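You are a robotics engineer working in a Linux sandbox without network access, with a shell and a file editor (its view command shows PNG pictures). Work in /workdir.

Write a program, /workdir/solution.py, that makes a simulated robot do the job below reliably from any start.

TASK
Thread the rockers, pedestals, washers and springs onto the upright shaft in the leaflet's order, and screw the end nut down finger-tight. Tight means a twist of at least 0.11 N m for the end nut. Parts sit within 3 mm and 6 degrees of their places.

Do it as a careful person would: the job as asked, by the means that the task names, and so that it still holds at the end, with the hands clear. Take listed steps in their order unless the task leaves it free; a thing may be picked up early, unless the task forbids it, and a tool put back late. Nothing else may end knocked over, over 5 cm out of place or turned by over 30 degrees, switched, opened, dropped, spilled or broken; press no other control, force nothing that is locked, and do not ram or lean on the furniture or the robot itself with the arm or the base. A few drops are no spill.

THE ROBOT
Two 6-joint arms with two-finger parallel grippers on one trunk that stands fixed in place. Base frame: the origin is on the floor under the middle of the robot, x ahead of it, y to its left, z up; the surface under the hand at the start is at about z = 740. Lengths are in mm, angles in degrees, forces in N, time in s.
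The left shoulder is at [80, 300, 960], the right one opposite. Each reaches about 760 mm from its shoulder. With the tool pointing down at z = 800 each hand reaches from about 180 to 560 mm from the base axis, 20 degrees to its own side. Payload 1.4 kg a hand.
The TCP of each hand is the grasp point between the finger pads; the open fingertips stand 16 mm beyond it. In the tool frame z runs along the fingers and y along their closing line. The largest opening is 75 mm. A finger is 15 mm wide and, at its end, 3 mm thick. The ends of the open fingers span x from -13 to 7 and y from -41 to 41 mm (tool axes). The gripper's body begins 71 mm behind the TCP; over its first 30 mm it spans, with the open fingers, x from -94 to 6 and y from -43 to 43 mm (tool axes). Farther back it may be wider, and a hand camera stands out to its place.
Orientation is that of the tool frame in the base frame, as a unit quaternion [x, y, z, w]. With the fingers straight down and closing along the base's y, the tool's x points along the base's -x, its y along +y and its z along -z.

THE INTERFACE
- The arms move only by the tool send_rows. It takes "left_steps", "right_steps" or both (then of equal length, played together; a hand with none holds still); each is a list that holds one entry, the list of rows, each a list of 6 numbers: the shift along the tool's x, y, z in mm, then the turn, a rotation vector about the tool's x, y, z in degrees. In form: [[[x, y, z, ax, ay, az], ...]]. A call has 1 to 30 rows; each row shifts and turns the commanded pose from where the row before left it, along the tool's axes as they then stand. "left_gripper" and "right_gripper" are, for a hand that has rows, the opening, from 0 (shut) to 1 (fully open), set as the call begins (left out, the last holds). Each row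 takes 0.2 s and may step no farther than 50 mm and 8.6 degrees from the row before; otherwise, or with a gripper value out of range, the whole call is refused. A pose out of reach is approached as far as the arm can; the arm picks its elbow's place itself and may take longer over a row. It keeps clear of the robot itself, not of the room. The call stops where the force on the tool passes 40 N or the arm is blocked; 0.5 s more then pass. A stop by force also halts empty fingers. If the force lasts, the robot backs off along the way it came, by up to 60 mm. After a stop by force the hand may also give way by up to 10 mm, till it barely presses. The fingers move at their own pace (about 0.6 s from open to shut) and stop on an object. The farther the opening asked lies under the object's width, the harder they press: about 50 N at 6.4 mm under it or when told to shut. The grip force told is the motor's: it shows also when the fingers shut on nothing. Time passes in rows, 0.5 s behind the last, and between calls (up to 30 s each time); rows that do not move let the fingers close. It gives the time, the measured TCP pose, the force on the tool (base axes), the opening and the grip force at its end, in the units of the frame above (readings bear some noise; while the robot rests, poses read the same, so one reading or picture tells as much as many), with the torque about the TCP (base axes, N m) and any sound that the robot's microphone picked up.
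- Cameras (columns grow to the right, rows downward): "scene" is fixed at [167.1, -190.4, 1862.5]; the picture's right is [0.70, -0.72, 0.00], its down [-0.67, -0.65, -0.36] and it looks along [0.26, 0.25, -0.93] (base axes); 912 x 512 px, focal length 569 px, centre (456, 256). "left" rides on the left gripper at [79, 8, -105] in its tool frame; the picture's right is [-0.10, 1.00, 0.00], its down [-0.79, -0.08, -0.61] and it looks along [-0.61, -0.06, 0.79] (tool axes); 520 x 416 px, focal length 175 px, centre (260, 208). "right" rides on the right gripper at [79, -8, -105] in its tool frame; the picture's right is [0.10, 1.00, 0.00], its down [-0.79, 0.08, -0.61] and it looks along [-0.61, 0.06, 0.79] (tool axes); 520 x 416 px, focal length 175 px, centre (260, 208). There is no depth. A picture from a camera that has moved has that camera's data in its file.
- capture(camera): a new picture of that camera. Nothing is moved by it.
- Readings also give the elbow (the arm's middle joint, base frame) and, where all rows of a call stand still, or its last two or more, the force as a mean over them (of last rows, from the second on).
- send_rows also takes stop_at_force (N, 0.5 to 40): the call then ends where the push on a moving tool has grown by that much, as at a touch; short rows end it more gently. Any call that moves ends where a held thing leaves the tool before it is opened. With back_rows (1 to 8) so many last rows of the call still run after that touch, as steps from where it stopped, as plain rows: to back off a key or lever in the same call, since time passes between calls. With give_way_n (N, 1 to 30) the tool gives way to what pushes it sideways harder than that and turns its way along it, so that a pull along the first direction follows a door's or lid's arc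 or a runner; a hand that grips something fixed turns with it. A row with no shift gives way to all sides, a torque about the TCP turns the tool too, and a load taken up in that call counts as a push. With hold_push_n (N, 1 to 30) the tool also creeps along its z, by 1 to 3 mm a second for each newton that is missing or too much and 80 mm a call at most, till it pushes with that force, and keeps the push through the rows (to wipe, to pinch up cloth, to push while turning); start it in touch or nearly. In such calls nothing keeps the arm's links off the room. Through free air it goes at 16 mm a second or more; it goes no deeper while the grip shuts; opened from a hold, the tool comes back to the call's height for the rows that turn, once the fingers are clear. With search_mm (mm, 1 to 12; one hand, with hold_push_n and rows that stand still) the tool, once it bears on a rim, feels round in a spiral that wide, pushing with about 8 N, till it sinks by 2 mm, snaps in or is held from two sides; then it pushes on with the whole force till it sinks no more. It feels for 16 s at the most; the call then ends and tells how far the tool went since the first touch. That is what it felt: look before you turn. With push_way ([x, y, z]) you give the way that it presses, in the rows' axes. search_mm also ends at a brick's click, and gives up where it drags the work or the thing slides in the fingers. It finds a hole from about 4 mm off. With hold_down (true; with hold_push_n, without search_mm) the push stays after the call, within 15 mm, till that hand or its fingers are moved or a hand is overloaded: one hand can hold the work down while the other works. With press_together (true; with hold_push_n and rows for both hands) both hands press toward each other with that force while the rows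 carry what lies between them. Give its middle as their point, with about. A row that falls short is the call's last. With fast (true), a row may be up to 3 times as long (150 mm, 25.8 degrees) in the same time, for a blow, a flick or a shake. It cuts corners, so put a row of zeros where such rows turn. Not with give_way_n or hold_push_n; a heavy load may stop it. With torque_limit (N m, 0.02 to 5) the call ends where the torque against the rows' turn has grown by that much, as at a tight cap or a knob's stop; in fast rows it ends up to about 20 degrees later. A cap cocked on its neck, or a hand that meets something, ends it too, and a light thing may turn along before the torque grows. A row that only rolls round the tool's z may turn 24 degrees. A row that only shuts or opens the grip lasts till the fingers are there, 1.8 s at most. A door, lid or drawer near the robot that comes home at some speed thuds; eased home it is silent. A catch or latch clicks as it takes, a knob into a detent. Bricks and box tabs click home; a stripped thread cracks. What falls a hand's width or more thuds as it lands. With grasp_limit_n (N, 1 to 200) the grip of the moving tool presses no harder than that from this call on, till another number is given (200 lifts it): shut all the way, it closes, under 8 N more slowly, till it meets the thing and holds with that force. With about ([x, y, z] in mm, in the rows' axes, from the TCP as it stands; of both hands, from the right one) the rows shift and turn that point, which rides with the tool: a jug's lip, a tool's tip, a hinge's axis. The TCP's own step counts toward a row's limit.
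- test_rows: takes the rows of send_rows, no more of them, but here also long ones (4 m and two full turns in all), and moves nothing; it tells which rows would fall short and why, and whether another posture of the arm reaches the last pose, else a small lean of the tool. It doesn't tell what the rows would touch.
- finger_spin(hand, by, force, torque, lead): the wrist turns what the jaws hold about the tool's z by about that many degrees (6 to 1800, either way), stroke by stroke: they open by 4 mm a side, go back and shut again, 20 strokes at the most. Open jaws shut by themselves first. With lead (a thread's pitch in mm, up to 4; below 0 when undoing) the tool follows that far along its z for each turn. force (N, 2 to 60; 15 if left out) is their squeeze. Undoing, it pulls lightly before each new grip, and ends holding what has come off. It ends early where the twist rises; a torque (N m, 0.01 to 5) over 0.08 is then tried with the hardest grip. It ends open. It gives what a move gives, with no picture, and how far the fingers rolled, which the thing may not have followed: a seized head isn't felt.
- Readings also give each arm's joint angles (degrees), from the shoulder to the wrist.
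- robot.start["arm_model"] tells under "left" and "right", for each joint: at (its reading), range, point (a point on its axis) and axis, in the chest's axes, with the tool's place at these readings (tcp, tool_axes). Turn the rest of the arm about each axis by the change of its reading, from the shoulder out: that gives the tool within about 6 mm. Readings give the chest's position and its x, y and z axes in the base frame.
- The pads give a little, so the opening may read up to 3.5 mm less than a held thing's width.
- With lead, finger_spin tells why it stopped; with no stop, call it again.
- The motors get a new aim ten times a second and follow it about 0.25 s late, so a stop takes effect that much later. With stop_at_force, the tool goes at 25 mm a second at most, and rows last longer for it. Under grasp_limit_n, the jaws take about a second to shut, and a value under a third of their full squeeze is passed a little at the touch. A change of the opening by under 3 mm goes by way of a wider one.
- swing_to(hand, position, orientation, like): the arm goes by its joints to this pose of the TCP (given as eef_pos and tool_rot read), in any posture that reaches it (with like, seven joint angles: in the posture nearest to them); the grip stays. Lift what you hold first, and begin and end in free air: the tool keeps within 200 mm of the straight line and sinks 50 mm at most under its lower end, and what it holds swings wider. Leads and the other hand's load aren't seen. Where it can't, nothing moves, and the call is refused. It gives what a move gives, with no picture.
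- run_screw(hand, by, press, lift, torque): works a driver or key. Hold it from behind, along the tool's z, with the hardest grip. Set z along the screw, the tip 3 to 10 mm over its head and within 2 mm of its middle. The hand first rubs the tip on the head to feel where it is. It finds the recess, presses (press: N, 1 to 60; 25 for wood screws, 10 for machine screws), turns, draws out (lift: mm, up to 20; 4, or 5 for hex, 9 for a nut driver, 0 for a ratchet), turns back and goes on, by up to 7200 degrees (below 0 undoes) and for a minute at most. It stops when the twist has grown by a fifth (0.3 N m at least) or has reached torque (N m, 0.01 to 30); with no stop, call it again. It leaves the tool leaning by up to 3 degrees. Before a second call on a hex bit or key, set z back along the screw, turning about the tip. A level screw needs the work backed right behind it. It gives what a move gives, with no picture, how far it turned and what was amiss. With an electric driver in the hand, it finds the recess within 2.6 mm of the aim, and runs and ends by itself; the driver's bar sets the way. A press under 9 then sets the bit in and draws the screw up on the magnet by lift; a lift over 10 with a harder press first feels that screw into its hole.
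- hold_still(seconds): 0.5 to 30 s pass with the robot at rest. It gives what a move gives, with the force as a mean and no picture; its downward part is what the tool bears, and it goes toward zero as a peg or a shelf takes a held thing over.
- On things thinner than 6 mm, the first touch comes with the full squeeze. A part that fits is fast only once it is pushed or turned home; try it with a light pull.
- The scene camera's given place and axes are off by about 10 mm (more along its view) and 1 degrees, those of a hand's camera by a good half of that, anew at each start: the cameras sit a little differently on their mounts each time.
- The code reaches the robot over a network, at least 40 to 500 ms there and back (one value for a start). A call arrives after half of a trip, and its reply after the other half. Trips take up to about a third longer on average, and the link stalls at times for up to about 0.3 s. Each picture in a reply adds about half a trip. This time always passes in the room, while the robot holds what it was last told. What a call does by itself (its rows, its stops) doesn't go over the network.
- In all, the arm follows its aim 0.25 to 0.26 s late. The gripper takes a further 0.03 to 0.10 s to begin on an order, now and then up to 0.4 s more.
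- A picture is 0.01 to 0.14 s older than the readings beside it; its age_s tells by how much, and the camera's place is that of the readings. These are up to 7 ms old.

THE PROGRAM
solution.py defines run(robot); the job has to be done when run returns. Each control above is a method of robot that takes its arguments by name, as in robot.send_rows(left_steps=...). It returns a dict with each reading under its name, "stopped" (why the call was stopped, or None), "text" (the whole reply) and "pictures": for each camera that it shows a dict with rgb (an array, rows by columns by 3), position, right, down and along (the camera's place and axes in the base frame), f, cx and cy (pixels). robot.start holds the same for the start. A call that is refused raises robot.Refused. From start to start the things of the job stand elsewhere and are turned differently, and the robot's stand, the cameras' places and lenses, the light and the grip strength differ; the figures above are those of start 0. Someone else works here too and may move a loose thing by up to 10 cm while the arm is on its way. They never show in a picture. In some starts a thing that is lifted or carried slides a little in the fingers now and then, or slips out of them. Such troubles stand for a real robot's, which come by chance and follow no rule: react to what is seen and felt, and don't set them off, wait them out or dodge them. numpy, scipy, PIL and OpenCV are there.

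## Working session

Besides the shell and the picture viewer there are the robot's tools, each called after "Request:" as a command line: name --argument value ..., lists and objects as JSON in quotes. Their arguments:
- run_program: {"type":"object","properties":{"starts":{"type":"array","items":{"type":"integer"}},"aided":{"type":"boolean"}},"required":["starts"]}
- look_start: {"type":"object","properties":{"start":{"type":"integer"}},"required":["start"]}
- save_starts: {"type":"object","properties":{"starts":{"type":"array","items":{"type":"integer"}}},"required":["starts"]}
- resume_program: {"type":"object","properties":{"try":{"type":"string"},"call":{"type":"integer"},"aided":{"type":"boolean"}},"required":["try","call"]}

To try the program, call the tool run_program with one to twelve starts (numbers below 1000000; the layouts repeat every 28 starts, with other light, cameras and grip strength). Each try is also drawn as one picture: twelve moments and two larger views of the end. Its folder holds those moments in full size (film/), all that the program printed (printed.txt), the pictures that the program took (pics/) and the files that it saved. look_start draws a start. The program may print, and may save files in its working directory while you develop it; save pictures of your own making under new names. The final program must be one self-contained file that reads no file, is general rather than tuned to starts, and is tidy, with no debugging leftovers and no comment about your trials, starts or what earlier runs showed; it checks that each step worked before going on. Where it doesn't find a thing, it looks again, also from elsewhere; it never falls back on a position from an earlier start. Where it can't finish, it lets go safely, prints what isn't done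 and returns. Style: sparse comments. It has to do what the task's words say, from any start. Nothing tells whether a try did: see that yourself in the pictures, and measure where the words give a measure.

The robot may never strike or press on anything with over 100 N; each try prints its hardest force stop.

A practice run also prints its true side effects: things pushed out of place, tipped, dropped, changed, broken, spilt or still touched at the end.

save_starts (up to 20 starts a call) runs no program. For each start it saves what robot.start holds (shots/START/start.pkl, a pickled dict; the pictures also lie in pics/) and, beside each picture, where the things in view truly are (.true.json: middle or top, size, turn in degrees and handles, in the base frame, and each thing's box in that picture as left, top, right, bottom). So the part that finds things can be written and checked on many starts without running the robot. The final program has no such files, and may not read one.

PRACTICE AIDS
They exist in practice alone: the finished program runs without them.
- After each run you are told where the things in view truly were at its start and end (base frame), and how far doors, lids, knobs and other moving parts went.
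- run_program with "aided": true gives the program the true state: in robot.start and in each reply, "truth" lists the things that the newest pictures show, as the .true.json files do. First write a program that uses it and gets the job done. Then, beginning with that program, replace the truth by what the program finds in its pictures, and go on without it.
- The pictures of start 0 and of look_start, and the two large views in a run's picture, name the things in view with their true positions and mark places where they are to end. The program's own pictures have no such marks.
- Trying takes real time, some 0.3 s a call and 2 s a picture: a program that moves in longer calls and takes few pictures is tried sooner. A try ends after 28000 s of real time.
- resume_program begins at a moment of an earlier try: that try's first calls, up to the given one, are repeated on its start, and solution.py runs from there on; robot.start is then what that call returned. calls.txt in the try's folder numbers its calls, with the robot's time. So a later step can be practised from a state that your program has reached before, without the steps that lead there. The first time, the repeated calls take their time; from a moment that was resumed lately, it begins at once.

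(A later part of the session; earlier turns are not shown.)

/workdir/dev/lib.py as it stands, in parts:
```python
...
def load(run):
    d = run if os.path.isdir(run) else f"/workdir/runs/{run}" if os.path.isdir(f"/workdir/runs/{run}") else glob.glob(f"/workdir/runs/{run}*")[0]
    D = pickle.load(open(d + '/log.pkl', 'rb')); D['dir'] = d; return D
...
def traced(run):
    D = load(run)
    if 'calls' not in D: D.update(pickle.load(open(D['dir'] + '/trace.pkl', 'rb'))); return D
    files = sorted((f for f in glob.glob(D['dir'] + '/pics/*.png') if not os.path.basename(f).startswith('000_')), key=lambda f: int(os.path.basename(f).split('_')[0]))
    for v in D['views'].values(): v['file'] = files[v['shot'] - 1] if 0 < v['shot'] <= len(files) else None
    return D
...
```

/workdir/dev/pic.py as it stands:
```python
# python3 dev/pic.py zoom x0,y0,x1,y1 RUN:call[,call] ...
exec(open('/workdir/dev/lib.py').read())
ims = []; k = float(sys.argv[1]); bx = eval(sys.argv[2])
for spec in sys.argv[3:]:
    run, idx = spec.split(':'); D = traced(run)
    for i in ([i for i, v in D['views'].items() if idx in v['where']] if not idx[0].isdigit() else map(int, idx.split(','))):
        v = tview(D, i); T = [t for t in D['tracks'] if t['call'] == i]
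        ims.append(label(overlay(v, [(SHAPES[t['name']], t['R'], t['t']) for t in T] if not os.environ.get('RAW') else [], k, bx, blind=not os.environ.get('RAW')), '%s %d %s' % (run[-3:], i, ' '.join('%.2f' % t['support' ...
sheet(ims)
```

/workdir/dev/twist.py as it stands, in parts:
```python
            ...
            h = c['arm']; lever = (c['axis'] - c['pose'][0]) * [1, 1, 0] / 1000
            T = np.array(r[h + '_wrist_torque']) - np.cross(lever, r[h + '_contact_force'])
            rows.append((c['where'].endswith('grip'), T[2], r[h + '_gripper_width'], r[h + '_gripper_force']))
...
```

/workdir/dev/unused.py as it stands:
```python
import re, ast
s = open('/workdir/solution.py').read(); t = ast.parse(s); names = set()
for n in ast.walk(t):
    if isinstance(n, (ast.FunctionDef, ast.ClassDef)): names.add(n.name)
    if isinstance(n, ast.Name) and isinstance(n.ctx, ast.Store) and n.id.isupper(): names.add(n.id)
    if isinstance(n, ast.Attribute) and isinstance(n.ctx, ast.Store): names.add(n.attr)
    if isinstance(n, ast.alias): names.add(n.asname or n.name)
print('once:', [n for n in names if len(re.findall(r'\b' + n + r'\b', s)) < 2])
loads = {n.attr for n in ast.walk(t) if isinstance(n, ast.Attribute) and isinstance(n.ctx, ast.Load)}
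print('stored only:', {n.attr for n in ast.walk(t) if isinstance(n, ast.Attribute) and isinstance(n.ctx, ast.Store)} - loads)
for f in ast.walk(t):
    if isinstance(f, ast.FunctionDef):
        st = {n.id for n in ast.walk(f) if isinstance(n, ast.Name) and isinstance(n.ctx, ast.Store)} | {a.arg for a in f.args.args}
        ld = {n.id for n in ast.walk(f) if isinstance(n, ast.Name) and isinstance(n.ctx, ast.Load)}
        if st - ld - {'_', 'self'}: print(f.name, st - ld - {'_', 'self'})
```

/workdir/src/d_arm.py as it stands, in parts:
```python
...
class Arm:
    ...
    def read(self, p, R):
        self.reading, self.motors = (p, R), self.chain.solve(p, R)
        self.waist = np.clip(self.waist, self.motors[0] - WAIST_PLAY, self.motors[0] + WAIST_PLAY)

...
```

```bash
cd /workdir && export OMP_NUM_THREADS=1; cat > /tmp/t.py <<'E'
exec(open('/workdir/dev/lib.py').read())
D = traced('029_start63')
for i in (493, 514, 516, 518):
    n, kw, r = D['log'][i-1]; c = D['calls'][i]; h = c['arm']; print(i, c['q'], r[h + '_contact_force'], r[h + '_wrist_torque'], [l for l in r['text'].split('\n') if 'elbow' in l and h in l])
print(D['views'][515]['errors'], D['views'][519]['errors'], D['errors'][1], sep='\n')
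for run in sorted(os.listdir('/workdir/runs'))[-22:]:
    D = load(run)
    print(run, [(k, D['views'][k]['arm'][0], s[8:40]) for k, s in D['out'] if s.startswith('  hover') and (float(s.split()[1][1:]) < 0.6 or np.abs(np.array(s[s.index('[') + 1:-1].split(), float)).max() > 3.5)])
E
python3 /tmp/t.py | cut -c1-300; rm -f /tmp/a.png; python3 dev/pic.py 2 130,30,390,300 029_start63:494,515,517
```

```text
493 [ 58.4  34.4 108.3 -13.3  77.1 -10.3] [-1.1, -2.1, 1.2] [0.01, -0.06, -0.04] ['right_elbow: [149.7, -154.1, 1178.4]']
514 [ 63.3  32.7 108.5  -9.3  91.5   1.1] [2.6, 1.8, -1.4] [0.02, 0.01, 0.12] ['right_elbow: [132.1, -154.3, 1182.1]']
516 [ 63.4  32.8 108.5  -9.1  91.4   1.1] [-0.3, -1.0, -0.3] [-0.03, 0.03, 0.03] ['right_elbow: [132.1, -154.3, 1182.1]']
518 [ 56.6  64.5  36.1  79.   90.1 100.9] [-7.1, -13.0, -0.8] [0.09, -0.01, 0.07] ['right_elbow: [202.9, -84.9, 1075.4]']
[-0.3 -0.3  0.7  1.4 -2.5 -1.8 10.  -5.6 -1.4  3.7  8.1 -0.5  0.3 -0.8 -0.3  0.9]
[-0.2 -0.3  0.9  1.3 -2.5 -1.7 10.2 -5.9 -1.   3.8  8.1 -0.6  0.4 -0.8 -0.3  1. ]
[-0.2 -0.2  0.9  1.3 -2.6 -1.7 10.4 -6.4 -0.6  3.7  8.4 -0.4  0.4 -0.8 -0.3  0.5]
025_start25 []
025_start26 [(50, 'l', 's0.53 [ 0.6 -0.7  0.8]'), (64, 'l', 's0.57 [ 0.2 -0.1  0.1]')]
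025_start3 [(412, 'l', 's0.36 [-1.2 -1.8  1.3]'), (625, 'l', 's0.74 [0.7 6.3 1.3]')]
026_start30 []
026_start32 [(118, 'l', 's0.79 [ 1.  -3.   5.5]')]
026_start34 []
026_start36 [(266, 'r', 's0.52 [-2.   2.1  3.8]'), (525, 'l', 's0.78 [-2.9 -3.5  4.9]')]
027_start34 []
027_start38 []
027_start40 []
027_start41 [(537, 'l', 's0.82 [-0.5 -4.3  4.5]')]
027_start42 []
027_start44 [(128, 'l', 's0.83 [ 0.2 -3.3  6.6]'), (505, 'l', 's0.78 [ 1.5 -4.7  3.7]')]
028_start46 []
028_start51 [(103, 'l', 's0.84 [-0.4 -4.5  4.8]')]
028_start55 [(632, 'l', 's0.57 [-0.4 -1.4  0.8]')]
029_start56 []
029_start57 []
029_start63 [(57, 'r', 's0.62 [-2.7  0.2 -6.5]'), (68, 'r', 's0.55 [-1.8  3.3  4.3]')]
029_start65 []
029_start67 []
029_start71 [(602, 'l', 's0.54 [-0.5 -5.8  0.9]')]
```

View /tmp/a.png

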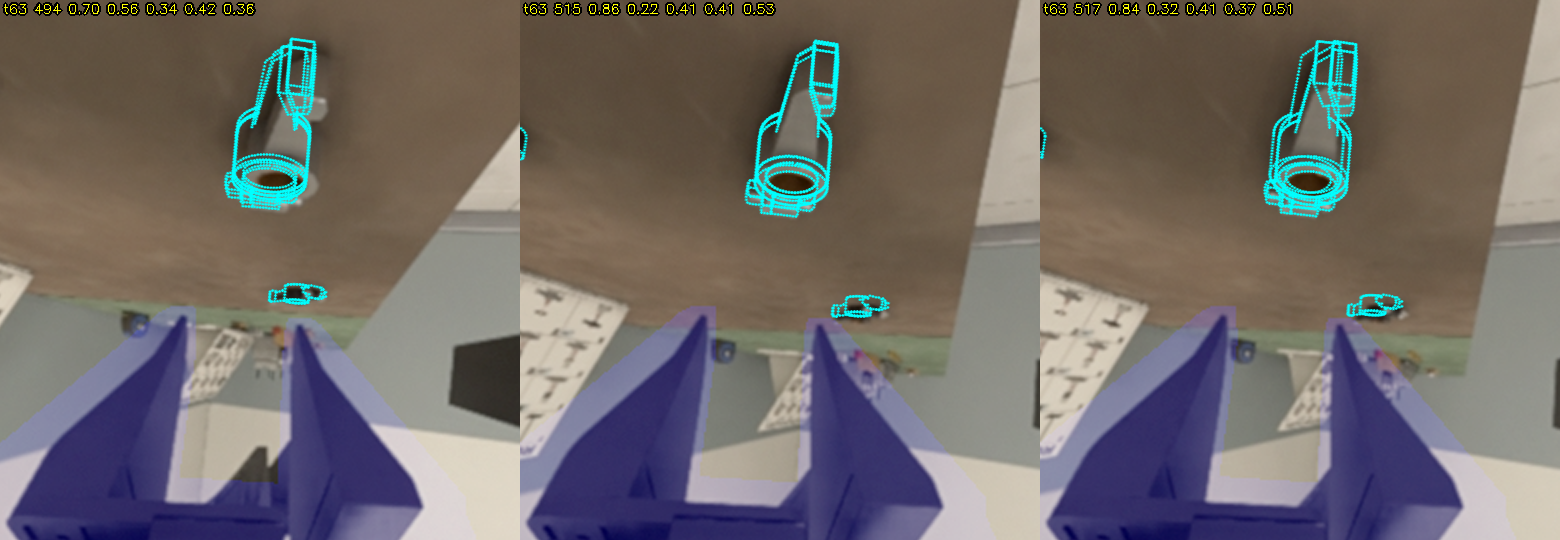

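```bash
cd /workdir && ls && cat build.sh && wc -l src/*.py
```

```text
__pycache__
build.sh
dev
pics
runs
shots
solution.py
src
start0
#!/bin/bash
# ./build.sh [dev [experiment.py]]
cd /workdir
if [ "$1" = dev ]; then cat src/*.py > solution.py; else cat src/*.py | grep -v '# dbg$' > solution.py; fi
if [ -n "$2" ]; then cat "$2" >> solution.py; fi
if [ "$1" = dev ]; then cat dev/wrap.py >> solution.py; fi
python3 -m py_compile solution.py && wc -l solution.py
   161 src/a_geometry.py
   157 src/b_shapes.py
   267 src/c_view.py
   210 src/d_arm.py
   184 src/e_bench.py
   315 src/f_survey.py
   314 src/g_plan.py
   182 src/h_handle.py
    94 src/i_nut.py
   408 src/j_job.py
     4 src/z_run.py
  2296 total
```

```bash
cd /workdir && ./build.sh && grep -c dbg solution.py; awk 'length>120' solution.py | wc -l; python3 dev/unused.py; sed -n 1,620p solution.py
```

```text
2279 solution.py
0
0
once: []
stored only: set()
pose {'_yaw'}
"""Stacks the rocker shaft and screws its end nut down. Lengths in mm, angles in degrees."""
from contextlib import contextmanager, suppress
from copy import copy
from dataclasses import dataclass, field, replace
from itertools import product

import cv2
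import numpy as np
from scipy.sparse.csgraph import dijkstra
from scipy.spatial import ConvexHull
from scipy.spatial.transform import Rotation

TABLE = 740.0
UP = np.array([0.0, 0.0, 1.0])


class Trouble(Exception):
    """A step did not work; the caller may look again and retry."""


# ---------------------------------------------------------------- geometry

def norm(v):
    return np.linalg.norm(v, axis=-1)


def unit(v):
    return v / np.maximum(norm(v), 1e-9)[..., None]


def wrap(angle, period=360.0):
    return (angle + period / 2) % period - period / 2


def rotation(vector):
    return Rotation.from_rotvec(vector, degrees=True).as_matrix()


def turn_of(R):
    return Rotation.from_matrix(R).as_rotvec(degrees=True)


def about(axis, angle):
    """Rotation matrices about one axis, for any array of angles."""
    a = np.radians(angle)[..., None, None]
    K = np.cross(np.eye(3), axis)
    return np.eye(3) + np.sin(a) * K + (1 - np.cos(a)) * (K @ K)


def angle_about(axis, a, b):
    return np.degrees(np.arctan2(np.cross(a, b) @ axis, (a * b).sum(-1) - (a @ axis) * (b @ axis)))


def apply(R, v):
    return (R @ np.asarray(v, float)[..., None])[..., 0]


def yawed(angle):
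    return about(UP, angle)


def yaw_of(R):
    return np.degrees(np.arctan2(R[..., 1, 0], R[..., 0, 0]))


def forward(heading):
    return yawed(heading)[..., 0]


def tool(heading, tilt):
    """Fingers leaning forward from straight down by tilt, with their closing line level."""
    return yawed(heading) @ about([0, -1, 0], tilt) @ np.diag([-1.0, 1.0, -1.0])


def heading_of(R):
    return np.degrees(np.arctan2(-R[..., 0, 1], R[..., 1, 1]))


def tilt_of(R):
    return np.degrees(np.arctan2(-R[..., 2, 0], -R[..., 2, 2]))


def grid(*axes):
    return [a.ravel().astype(float) for a in np.meshgrid(*axes, indexing="ij")]


def circle(radius, n=32):
    return radius * forward(np.arange(n) * 360 / n)[:, :2]


def box(x0, x1, y0, y1):
    return np.array([[x0, y0], [x1, y0], [x1, y1], [x0, y1]], float)


def level(outline, z):
    return np.c_[outline, np.full(len(outline), float(z))]


def prism(outline, z0, z1):
    return np.vstack([level(outline, z0), level(outline, z1)])


def rod(x, z, radius, y0, y1, n=12):
    return prism(circle(radius, n) + [x, z], y0, y1)[:, [0, 2, 1]]


class Chain:
    """Forward and inverse kinematics of one arm, for arrays of poses."""
    JOINTS = [0, 1, 3, 4, 5, 6]

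    def __init__(self, model, chest):
        self.at, self.range, point, axis = (
            np.array(model[key], float)[self.JOINTS] for key in ("at", "range", "point", "axis"))
        self.point, self.axis = point + chest, unit(axis)
        self.tcp = np.array(model["tcp"]) + chest
        self.R = Rotation.from_matrix(np.array(model["tool_axes"]).T).as_matrix()
        self.wrist = self.point[5] + self.axis[5] * ((self.point[4] - self.point[5]) @ self.axis[5])

    def frames(self, q):
        """TCP, tool axes, and each joint's point and axis."""
        R, t = np.broadcast_to(np.eye(3), q.shape[:-1] + (3, 3)), np.zeros(3)
        points, axes = [], []
        for i in range(6):
            points.append(R @ self.point[i] + t)
            axes.append(R @ self.axis[i])
            R = R @ about(self.axis[i], q[..., i] - self.at[i])
            t = points[-1] - R @ self.point[i]
        return R @ self.tcp + t, R @ self.R, np.stack(points, -2), np.stack(axes, -2)

    def pose(self, q):
        return self.frames(q)[:2]

    def solve(self, p, R):
        """Joint angles, elbow up; a pose out of reach gives a straight elbow."""
        P, A, n = self.point, self.axis, self.axis[1]
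        R = R @ self.R.T
        wrist = p + R @ (self.wrist - self.tcp) - P[0]
        d1 = angle_about(A[0], self.wrist - P[0], wrist)
        back = about(A[0], -d1)
        R, wrist = back @ R, apply(back, wrist) + P[0]
        along = R @ A[5]
        d5 = (np.degrees(np.arcsin(np.clip(along @ n, -1, 1)) - np.arcsin(A[5] @ n))
              * np.sign(np.cross(A[4], A[5]) @ n))
        bent = about(A[4], d5)
        pitch = angle_about(n, bent @ A[5], along)
        pitched = about(n, pitch)
        d6 = angle_about(A[5], A[4], apply(np.swapaxes(pitched @ bent, -1, -2), R @ A[4]))
        goal = wrist - pitched @ (self.wrist - P[3]) - P[1]
        upper, fore = P[2] - P[1], P[3] - P[2]
        cosine = (norm(goal) ** 2 - upper @ upper - fore @ fore) / (2 * norm(upper) * norm(fore))
        d3 = np.degrees(np.arccos(np.clip(cosine, -1, 1))) - angle_about(n, upper, fore)
        d2 = angle_about(n, upper + about(n, d3) @ fore, goal)
        return self.at + np.stack(np.broadcast_arrays(d1, d2, d3, wrap(pitch - d2 - d3), d5, d6), -1)

    def margin(self, q):
        """Degrees to the nearest joint limit, or the millimetres of reach that the elbow has left."""
        upper, fore = np.diff(self.point[1:4], axis=0)
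        bend = np.radians(q[..., 2] - self.at[2] + angle_about(self.axis[1], upper, fore))
        reach = (norm(upper) + norm(fore)) * (1 - np.cos(bend / 2))
        low, high = self.range[:, 0] + [0, 0, 0, 0, 4, 0], self.range[:, 1] - [0, 0, 10, 0, 4, 0]
        return np.minimum(np.minimum(q - low, high - q).min(-1), reach - 0.1)


# ---------------------------------------------------------------- shapes

ANY, STEEL, GREEN, WARM, COPPER, BRASS = range(1, 7)


def family(name):
    return name.split()[-1]


class Shape:
    """Convex pieces, each of one material, with flat marks on them and creases to follow."""

    def __init__(self, name, pieces, marks=(), creases=(), period=360, faint=()):
        self.name, self.materials = name, [material for material, _ in pieces]
        self.pieces = [np.asarray(points, float) for _, points in pieces]
        self.marks, self.creases, self.period, self.faint = marks, creases, period, faint
        self.points = np.vstack(self.pieces)
        self.middle = (self.points.min(0) + self.points.max(0)) / 2
        self.radius = norm(self.points - self.middle).max()
        self.height = 2 * self.middle[2]
        planes = [np.unique(ConvexHull(p).equations.round(5), axis=0) for p in self.pieces]
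        self.planes = np.vstack(planes)
        self.first = np.cumsum([0] + [len(p) for p in planes[:-1]])
        self.starts = np.vstack([np.zeros((0, 3)), *creases])
        self.ends = np.vstack([np.zeros((0, 3))] + [np.roll(c, -1, 0) for c in creases])

    def hides(self, eye, points, grow=0.0):
        """Which points lie behind or inside the shape, all in its own frame."""
        rays = points - eye
        normal, offset = self.planes[:, :3], self.planes[:, 3] - grow
        slope = rays @ normal.T
        slope[np.abs(slope) < 1e-9] = 1e-9
        along = -(normal @ eye + offset) / slope
        enter = np.maximum.reduceat(np.where(slope < 0, along, -np.inf), self.first, 1)
        leave = np.minimum.reduceat(np.where(slope > 0, along, np.inf), self.first, 1)
        return ((enter < leave) & (enter < 1 - 0.4 / norm(rays)[:, None]) & (leave > 0)).any(1)

    def distance(self, points):
        return np.maximum.reduceat(points @ self.planes[:, :3].T + self.planes[:, 3], self.first, 1).min(1)

    def edges(self, view, R, t, gap=2.0):
        """Points on the visible outlines and creases, with their normals in the picture."""
        starts, ends = [self.starts], [self.ends]
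        for k, piece in enumerate(self.pieces):
            pixels, depth = view.project(piece @ R.T + t)
            if k not in self.faint and depth.min() > 15:
                hull = cv2.convexHull(pixels.astype(np.float32), returnPoints=False).ravel()
                starts.append(piece[hull])
                ends.append(piece[np.roll(hull, -1)])
        a, b = np.vstack(starts), np.vstack(ends)
        (ua, za), (ub, zb) = view.project(a @ R.T + t), view.project(b @ R.T + t)
        size = np.where(np.minimum(za, zb) > 15, np.minimum(norm(ub - ua), 600), 0)
        steps = np.arange(gap / 2, size.sum(), gap)
        i = np.minimum(np.searchsorted(np.cumsum(size), steps), len(size) - 1)
        points = b[i] - ((np.cumsum(size)[i] - steps) / size[i])[:, None] * (b - a)[i]
        normals = unit((ub - ua)[i])[:, ::-1] * [1, -1]
        seen = ~self.hides(R.T @ (view.eye - t), points, -0.15)
        return points[seen], normals[seen]

    def paint(self, view, R, t, corner, size):
        """The materials as the view would show them, in a window of the picture."""
        image = np.zeros((size[1], size[0]), np.uint8)
        eye = R.T @ (view.eye - t)
        layers = [(norm(p.mean(0) - eye), m, p) for m, p in zip(self.materials, self.pieces)]
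        layers.sort(key=lambda layer: (layer[1] == ANY, -layer[0]))
        layers += [(0, m, p) for m, p, side in self.marks if side * (eye[2] - p[0, 2]) > 0]
        for _, material, points in layers:
            pixels, depth = view.project(points @ R.T + t)
            if depth.min() > 5:
                pixels = np.clip(pixels - corner - 0.5, -2000, 2000)
                pixels += 0.4 * unit(pixels.mean(0) - pixels)
                hull = cv2.convexHull((pixels * 16).astype(np.int32))
                cv2.fillConvexPoly(image, hull, material, shift=4)
        return image


def faces(outline, height):
    return [level(outline, 0), level(outline, height)]


def bore(material, radius, height):
    return [(material, face, side) for face, side in zip(faces(circle(radius), height), (-1, 1))]


def make_rocker():
    screw = np.vstack([rod(-28, 9, 3.6, -12.4, 19), rod(-28, 9, 2, -14, 19.8, 6)])
    pieces = [prism(circle(15), 0, 18),
              prism([[12, 8.2], [42.3, 4], [46, -0.4], [38, -4], [12, -8]], 4, 14),
              prism([[37.5, -4], [46, -0.4], [46, -7.1], [41.2, -8.5], [38.5, -8.3]], 2.5, 15.5),
              prism([[-12, 7.5], [-25, 6], [-25, -6], [-12, -7.5]], 4, 14),
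              rod(-28, 9, 7, -6, 7), rod(-28, 9, 7.1, 7, 12, 6), screw]
    nose = level(box(-7.1, -0.4, 2.5, 15.5), 46)[:, [2, 0, 1]]
    return Shape("rocker", [(STEEL, p) for p in pieces], bore(ANY, 12.5, 18) + bore(WARM, 9.5, 18),
                 faces(circle(15), 18) + faces(circle(11), 18) + [nose])


def make_pedestal(name):
    arch = circle(16)[:17]
    pieces = [(STEEL, prism(np.vstack([arch, [[-16, -20], [16, -20]]]), 0, 22)),
              (STEEL, prism(box(-27, 27, -31, -20), 0, 22))]
    if name == "oil pedestal":
        pieces += [(BRASS, rod(0, 11, 7.8, 16, 25, 6)), (BRASS, rod(0, 11, 4.3, 25, 36))]
    foot = [[-16, -20], [-27, -20], [-27, -31], [27, -31], [27, -20], [16, -20]]
    return Shape(name, pieces, bore(ANY, 10.8, 22), faces(np.vstack([arch, foot]), 22) + faces(circle(10.8), 22))


def make_fixture():
    corner = [[47, 57], [-47, 57], [-47, -57], [47, -57]]
    plate = np.vstack([circle(8, 16)[np.arange(4 * k, 4 * k + 5) % 16] + corner[k] for k in range(4)])
    shaft = np.vstack([prism(circle(9.5), 36, 270), level(circle(7.5), 272)])
    pieces = [(STEEL, prism(plate, 0, 10)), (STEEL, prism(circle(23), 10, 22)), (STEEL, prism(circle(19), 22, 33)),
              (STEEL, prism(circle(15.5), 33, 36)), (ANY, shaft), (ANY, prism(circle(5.9), 272, 288))]
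    return Shape("fixture", pieces, creases=[level(plate, 10)], period=180, faint=(2, 3))


def make_rack():
    board = box(-22, 22, -126, 126)
    pegs = [prism(circle(12.25) + peg[:2], 6.5, 16) for peg in PEGS]
    return Shape("rack", [(WARM, p) for p in [prism(board, 0, 6.5)] + pegs], creases=[level(board, 6.5)],
                 period=180, faint=range(1, 6))


def make_hand(width):
    """The fingers and the body behind them, in the tool's frame."""
    finger = np.array([[5, 0, 14], [-5, 0, 14], [8, 0, 7], [-10, 0, 7], [5, 3, 14], [-5, 3, 14], [8, 5, 6],
                       [-59, 0, -65], [13, 0, -65], [13, 29, -65], [-59, 29, -65]]) + [0, width / 2, 0]
    body = prism(box(-94, 12, -50, 50), -130, -64)
    return Shape("hand", [(STEEL, finger), (STEEL, finger * [1, -1, 1]), (STEEL, body)], faint=(2,))


def tipped(name, shape, R, period):
    """A part as it lies after a fall; leaning the hand about its y axis tips it back."""
    points = shape.points @ R.T
    shift = -np.r_[(R @ shape.middle)[:2], points[:, 2].min()]
    return Shape(name, [(material, piece @ R.T + shift) for material, piece in zip(shape.materials, shape.pieces)],
                 creases=[crease @ R.T + shift for crease in shape.creases], period=period)


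PEGS = np.array([[0, 52 * k, 16] for k in range(-2, 3)], float)
HEX = circle(11, 6)
SHAPES = {shape.name: shape for shape in (
    make_rocker(), make_pedestal("pedestal"), make_pedestal("oil pedestal"),
    Shape("spring", [(GREEN, np.vstack([prism(circle(11.4), 0.6, 24), prism(circle(12.9), 2.1, 22.5)]))],
          bore(ANY, 9, 24), period=0),
    Shape("washer", [(COPPER, prism(circle(15.85), 0, 2))], bore(ANY, 10.5, 2), faces(circle(10), 2), period=0),
    Shape("nut", [(BRASS, prism(circle(13), 0, 2)), (BRASS, prism(HEX, 2, 15))], bore(ANY, 5.5, 15),
          [level(HEX, 15)] + faces(circle(5.6), 15), period=60),
    make_fixture(), make_rack())}
STANDING = list(SHAPES)
FALLEN = {f"{how} {name}": tipped(f"{how} {name}", SHAPES[name], about([0, 1, 0], angle) @ yawed(90), period)
          for how, name, angle, period in [("fallen", "spring", 90, 180), ("fallen", "washer", 24, 360),
                                           ("fallen", "nut", 105, 360), ("upturned", "nut", 180, 60),
                                           ("fallen", "pedestal", 90, 180), ("fallen", "oil pedestal", 90, 180)]}
SHAPES.update(FALLEN)
COLLAR, SHOULDER, TIP = TABLE + 36, TABLE + 272, TABLE + 288


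# ---------------------------------------------------------------- pictures

def ramp(value, low, high):
    return np.clip((value - low) / (high - low), 0, 1)


def blur(image, sigma):
    return cv2.GaussianBlur(image, (0, 0), sigma)


def crests(rows):
    """One at the local maxima along each row, and less beside them."""
    return rows / np.maximum(cv2.dilate(rows, np.ones((1, 5), np.uint8)), 1e-6)


@dataclass(eq=False)
class Sighting:
    """A shape's pose in one view, with the picture's edges that bear it out."""
    view: "View"
    shape: Shape
    R: np.ndarray
    t: np.ndarray
    points: np.ndarray = None
    normals: np.ndarray = None
    pixels: np.ndarray = None
    weights: np.ndarray = None
    support: float = 0.0

    @property
    def name(self):
        return self.shape.name


class View:
    """One picture of a hand's camera; its arm sets the pose."""

    def __init__(self, picture, arm, joints):
        self.arm, self.joints, self.slack = arm, joints, np.zeros(6)
        self.eye = self.R = self.tool = self.motion = self.table = self.rates = None
        self.f, self.centre = picture["f"], np.array([picture["cx"], picture["cy"]])
        self.rgb = np.asarray(picture["rgb"], np.uint8)
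        self.size = np.array(self.rgb.shape[1::-1])
        self.blind = np.zeros(self.rgb.shape[:2], bool)
        red, green, blue = cv2.split(blur(self.rgb.astype(np.float32), 0.6))
        self.contrast = np.dstack([(red + green + blue) / 3, 2 * blur(red - blue, 0.6),
                                   3 * blur(green - (red + blue) / 2, 0.6)])

    def project(self, points):
        d = (points - self.eye) @ self.R
        return self.centre + self.f * d[..., :2] / np.maximum(d[..., 2:], 1e-3), d[..., 2]

    def on_plane(self, pixels, z):
        rays = np.concatenate([(pixels - self.centre) / self.f, np.ones_like(pixels[..., :1])], -1) @ self.R.T
        return self.eye + rays * ((z - self.eye[2]) / np.minimum(rays[..., 2], -1e-3))[..., None]

    def sample(self, image, pixels):
        at = np.clip(pixels - 0.5, -5, 2000).astype(np.float32)
        return cv2.remap(image, at[..., 0], at[..., 1], cv2.INTER_LINEAR, borderMode=cv2.BORDER_REPLICATE)

    def shows(self, points):
        pixels, depth = self.project(points)
        inside = ((pixels > 3) & (pixels < self.size - 3)).all(-1) & (depth > 20)
        index = np.where(inside[..., None], pixels, 0).astype(int)
        return inside & ~self.blind[index[..., 1], index[..., 0]]

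    def mask(self, shape, R, t, margin):
        cover = shape.paint(self, R, t, np.zeros(2), self.size)
        return cv2.dilate(cover, np.ones((2 * margin + 1,) * 2, np.uint8)) > 0

    def read_colours(self):
        """Rates each pixel for each material, by its colour against the table's."""
        red, green, blue = cv2.split(np.log(blur(self.rgb.astype(np.float32), 0.7) + 8))
        tint = np.dstack([red - blue, green - (red + blue) / 2])
        spots = self.on_plane(np.dstack(np.meshgrid(*map(np.arange, self.size))) + 0.5, TABLE)
        near = (np.abs(spots[..., :2] - [500, 0]) < [260, 520]).all(-1) & ~self.blind
        candidates = tint[near if near.sum() > 500 else ~self.blind]
        warmer = candidates[candidates[:, 0] > np.percentile(candidates[:, 0], 85) - 0.17]
        tint -= np.median(warmer, 0)
        plain = ((np.abs(tint) < [0.13, 0.05]).all(-1) & ~self.blind).astype(np.float32)
        small = cv2.resize(np.dstack([tint[..., 0] * plain, plain]), None, fx=0.25, fy=0.25,
                           interpolation=cv2.INTER_AREA)
        drift = cv2.resize(blur(small, 5), tuple(self.size))
        a, b = tint[..., 0] - drift[..., 0] / (drift[..., 1] + 0.05), tint[..., 1]
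        yellow = ramp(b / np.maximum(a, 0.05), 0.25, 0.32)
        rates = {STEEL: ramp(-a, 0.07, 0.17) * ramp(b, 0.15, 0.08),
                 GREEN: ramp(b - 0.5 * np.maximum(a, 0), 0.03, 0.13),
                 WARM: ramp(a, 0.06, 0.16),
                 COPPER: ramp(a, 0.25, 0.4) * (1 - yellow),
                 BRASS: ramp(a, 0.1, 0.25) * yellow}
        self.table = (1 - np.max(list(rates.values()), 0)) * ~self.blind
        self.rates = {material: (2 * rate - 1) * ~self.blind for material, rate in rates.items()}

    def window(self, shape, R, t, pad):
        pixels, depth = self.project(shape.points @ R.T + t)
        low = np.clip(pixels.min(0) - pad, 0, self.size).astype(int)
        high = np.clip(pixels.max(0) + pad + 1, 0, self.size).astype(int)
        if depth.min() < 10 or (high - low).min() <= 2 * pad:
            return None
        return low, high - low, np.s_[low[1]:high[1], low[0]:high[0]]

    def judge(self, shape, R, t):
        """Agreement of colours: as a sum, as a mean, the table's share around, and the share in sight."""
        window = self.window(shape, R, t, 5)
        if window is None:
            return 0.0, -1.0, 0.0, 0.0
        corner, size, cut = window
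        image, seen = shape.paint(self, R, t, corner, size), ~self.blind[cut]
        total = sum(self.rates[m][cut][image == m].sum() for m in self.rates)
        near, far = (cv2.dilate(image, np.ones((n, n), np.uint8)) > least for n, least in ((5, 0), (9, ANY)))
        around = self.table[cut][far & ~near].sum() / max((far & ~near & seen).sum(), 1)
        body = np.vstack([p for m, p in zip(shape.materials, shape.pieces) if m != ANY])
        return total, total / max(((image > ANY) & seen).sum(), 1), around, self.shows(body @ R.T + t).mean()

    def slide(self, shape, R, t, reach):
        """Best agreement of colours as the shape slides over the picture, and the shift in pixels."""
        window = self.window(shape, R, t, 1)
        if window is None:
            return -np.inf, np.zeros(2)
        corner, size, _ = window
        image = shape.paint(self, R, t, corner, size)
        low, high = np.maximum(corner - reach, 0), np.minimum(corner + size + reach, self.size)
        score = sum(cv2.matchTemplate(self.rates[m][low[1]:high[1], low[0]:high[0]],
                                      (image == m).astype(np.float32), cv2.TM_CCORR)
                    for m in self.rates if m in shape.materials or any(m == mark[0] for mark in shape.marks))
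        _, best, _, at = cv2.minMaxLoc(score)
        return best, low + at - corner

    def brightness(self, points):
        return np.log(np.median(self.sample(self.contrast, self.project(points)[0][None])[0, :, 0]) + 8)

    def gradient(self, points, normals):
        """How far a point's image moves along its normal as the point moves."""
        pixels, depth = self.project(points)
        return (np.c_[self.f * normals, -((pixels - self.centre) * normals).sum(1)] / depth[:, None]) @ self.R.T

    def slopes(self, pixels, normals, reach):
        """Steps of half a pixel along each normal, and the relative contrast at them."""
        span = np.ceil(reach + 2)
        steps = np.arange(-span, span + 0.01, 0.5)
        profile = self.sample(self.contrast, pixels[:, None] + steps[:, None] * normals[:, None])
        return steps[2:-2], norm(profile[:, 3:-1] - profile[:, 1:-3]) / (profile[..., :1].mean(1) + 14)

    def match(self, pixels, normals, reach):
        """Distance to the likeliest edge along each normal, and how distinct that edge is."""
        steps, slope = self.slopes(pixels, normals, reach)
        before, peak, after = slope[:, :-2], slope[:, 1:-1], slope[:, 2:]
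        at = steps[1:-1] + np.clip(0.25 * (after - before) / np.maximum(2 * peak - before - after, 1e-6), -0.3, 0.3)
        distinct = np.where((peak >= before) & (peak > after), peak ** 2 / (peak ** 2 + 0.06 ** 2), 0)
        best = np.arange(len(pixels)), (distinct * np.sqrt(peak) * np.exp(-1.5 * (at / reach) ** 2)).argmax(1)
        return at[best], distinct[best]

    def vote(self, pixels, normals, J):
        """The move, within twice the leeway, that lays the most points on edges."""
        _, sizes, ways = np.linalg.svd(J / np.sqrt(len(J)), full_matrices=False)
        counts = np.minimum(np.ceil(3.5 * sizes[:3]), [12, 12, 5]).astype(int)
        moves = np.column_stack(grid(*(np.linspace(-2, 2, 2 * n + 1) for n in counts))) @ ways[:3]
        offsets = np.clip(moves @ J.T, -20, 20)
        steps, slope = self.slopes(pixels, normals, np.abs(offsets).max())
        strength = crests(slope) ** 3 * slope ** 2 / (slope ** 2 + 0.08 ** 2)
        votes = strength[np.arange(len(J)), np.round(2 * (offsets - steps[0])).astype(int)].mean(1)
        return moves[(votes - 0.01 * norm(moves) ** 2).argmax()]

    def outline(self, shape, R, t, screens, gap):
        """The shape's edges that nothing hides: points, normals, pixels, and how a shift or turn moves them."""
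        points, normals = shape.edges(self, R, t, gap)
        placed = points @ R.T + t
        free = self.shows(placed)
        for screen, Rs, ts in screens:
            free &= ~screen.hides(Rs.T @ (self.eye - ts), (placed - ts) @ Rs, 1.0)
        points, normals, placed = points[free], normals[free], placed[free]
        J = self.gradient(placed, normals)
        return points, normals, self.project(placed)[0], np.c_[J, np.radians(np.cross(placed - t, J))]

    def track(self, shape, R, t, spread, screens=(), axes=np.eye(3), reaches=(2.5, 2.0, 1.5)):
        """Moves a shape onto the picture's edges. spread: leeway in mm and degrees along the given axes."""
        seen = Sighting(self, shape, R, t)
        basis = np.kron(np.eye(2), axes) * spread
        move = np.zeros(6)
        for reach in (None, *reaches):
            points, normals, pixels, J = self.outline(shape, seen.R, seen.t, screens, 2.0 if reach else 3.0)
            if len(points) < 8:
                return Sighting(self, shape, R, t)
            J = J @ basis
            if reach is None:
                move += self.vote(pixels, normals, J)
            else:
                offset, distinct = self.match(pixels, normals, reach)
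                # Rounded edges look a little smaller than they are.
                offset += 0.17 * np.sign(((pixels - self.project(seen.t + seen.R @ shape.middle)[0]) * normals).sum(1))
                step, trust = np.zeros(6), 4 * min(1, 30 / len(points))
                for _ in range(4):
                    weights = trust * distinct / (1 + ((offset - J @ step) / (0.35 * reach)) ** 2)
                    step = np.linalg.solve((J.T * weights) @ J + np.eye(6), (J.T * weights) @ offset - move)
                move += step
                seen.points, seen.normals, seen.weights = points, normals, weights
                seen.pixels = pixels + offset[:, None] * normals
                seen.support = (distinct * (np.abs(offset - J @ step) < 1)).mean()
            seen.R, seen.t = rotation((basis @ move)[3:]) @ R, t + (basis @ move)[:3]
        return seen

    def bears_out(self, shape, R, t, screens):
        """How well the picture shows those edges that tell a shape's turn, faint ones too."""
        _, normals, pixels, J = self.outline(shape, R, t, screens, 1.5)
        if len(pixels) < 8:
            return 0.0
        steps, slope = self.slopes(pixels, normals, 2)
        along = self.slopes(pixels, normals[:, ::-1] * [1, -1], 2)[1][:, steps == 0]
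        strength = crests(slope) ** 6 * slope ** 2 / (slope ** 2 + 0.03 ** 2 + (1.5 * along) ** 2)
        strength = (strength * np.exp(-0.5 * (steps / 1.2) ** 2)).max(1)
        return np.average(strength, weights=np.clip(np.abs(J[:, 5]), 0.01, 0.6))

    def seeds(self, materials, scale):
        """Places on the table where a patch of these materials of about this size stands out."""
        cell = max(3, scale / 4)
        x, y = np.meshgrid(np.arange(180, 860, cell), np.arange(-680, 680, cell))
        spots = np.dstack([x, y, np.full(x.shape, TABLE + 10)])
        sharp = self.shows(spots) & (norm(spots - self.eye) < min(2.6 * (self.eye[2] - TABLE), 300 + 22 * scale))
        rate = np.max([self.rates[m] for m in materials], 0)
        patch = np.maximum(self.sample(rate, self.project(spots)[0]), 0) * sharp
        peak = blur(patch, scale / cell) - blur(patch, 2.2 * scale / cell)
        found = (peak == cv2.dilate(peak, np.ones((7, 7), np.uint8))) & (peak > 0.13)
        table = blur(self.sample(self.table, self.project(spots)[0]) * sharp, 3 * scale / cell)
        return spots[found & (table > 0.15)]

    def place(self, shape, spot, reach):
        """The best match of a shape near a spot on the table."""
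        shift = int(reach * self.f / self.project(spot)[1]) + 2

        def attempt(yaw):
            R = yawed(yaw)
            t = np.r_[(spot - R @ shape.middle)[:2], TABLE + 8]
            score, moved = self.slide(shape, R, t - 8 * UP, shift)
            return score, yaw, R, self.on_plane(self.project(t)[0] + moved, t[2]) - 8 * UP

        step = min(20, 1000 / shape.radius)
        best = max((attempt(yaw) for yaw in np.arange(0, max(shape.period, 1), step)), key=lambda a: a[0])
        for part in (2, 4) if shape.period else ():
            best = max([best] + [attempt(best[1] + way * step / part) for way in (-1, 1)], key=lambda a: a[0])
        return best[0], best[2], best[3]

    def detect(self, names):
        """Everything in the picture that matches one of these shapes."""
        found, taken = [], np.zeros_like(self.blind)
        seeds = {seed: self.seeds(*seed) for seed in set(SEEDS.values())}
        for shape in map(SHAPES.get, names):
            for spot in seeds[SEEDS[family(shape.name)]]:
                score, R, t = self.place(shape, spot, 0.55 * min(shape.radius, 130))
                if score > 8:
                    _, mean, around, share = self.judge(shape, R, t)
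                    if mean > 0.35 and around > 0.55 and share > 0.65:
                        found.append((score, shape, R, t))
        sightings = []
        for _, shape, R, t in sorted(found, key=lambda f: -f[0]):
            cover = self.mask(shape, R, t, 0)
            if taken[cover].mean() < 0.35:
                leeway = 3 + shape.radius / 20
                seen = self.track(shape, R, t, [leeway, leeway, 1, 1, 1, 8])
                if seen.support > 0.3:
                    taken |= cover
                    sightings.append(seen)
        return sightings


SEEDS = {"fixture": ((STEEL,), 36), "rack": ((WARM,), 22), "rocker": ((STEEL, COPPER), 12),
         "pedestal": ((STEEL, COPPER), 12), "spring": ((GREEN,), 9), "washer": ((COPPER,), 11), "nut": ((BRASS,), 8)}


# ---------------------------------------------------------------- arms

FINGER = np.array([[4, 2, 12.5, 2.5], [-4, 2, 12.5, 2.5], [4, 3, 4, 4], [-8, 3, 4, 4], [4, 5, -8, 6], [-15, 5, -8, 6],
                   [2, 8, -24, 9], [-23, 8, -24, 9], [-2, 12, -46, 14], [-34, 12, -46, 14]], float)
BODY = np.array([[-80, 29, -85, 15], [-80, -29, -85, 15], [-80, 0, -85, 15], [-8, 29, -85, 15], [-8, -29, -85, 15],
                 [-44, 0, -112, 48], [-44, 0, -150, 42], [35, 0, -125, 20], [72, 10, -118, 24], [72, -10, -118, 24]],
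                float)
FULL_OPENING = 75.0
WAIST_PLAY = 0.13
SAG = np.array([0, 0.35, 0.1, 1.0, 1.0, 0]) / 300
MOST_BIAS = np.array([9, 9, 18, 4, 4, 4])


def axes_of(picture):
    return Rotation.from_matrix(np.c_[picture["right"], picture["down"], picture["along"]]).as_matrix()


class Arm:
    """One arm. Poses are true ones: the readings are corrected by the errors that the survey finds."""

    def __init__(self, robot, name):
        start = robot.start
        self.robot, self.name, self.side = robot, name, 1 if name == "left" else -1
        self.chain = Chain(start["arm_model"][name], np.array(start["chest position"]))
        self.error = np.zeros(16)
        self.offsets, self.base, self.eye_shift, self.lens_turn, self.softness = np.split(self.error, [6, 9, 12, 15])
        self.waist = self.chain.at[0]
        self.take(start)
        p, R = self.aim = self.reading
        picture = start["pictures"][name]
        self.eye, self.lens = R.T @ (picture["position"] - p), R.T @ axes_of(picture)
        self.bias, self.astray = np.zeros(6), False
```

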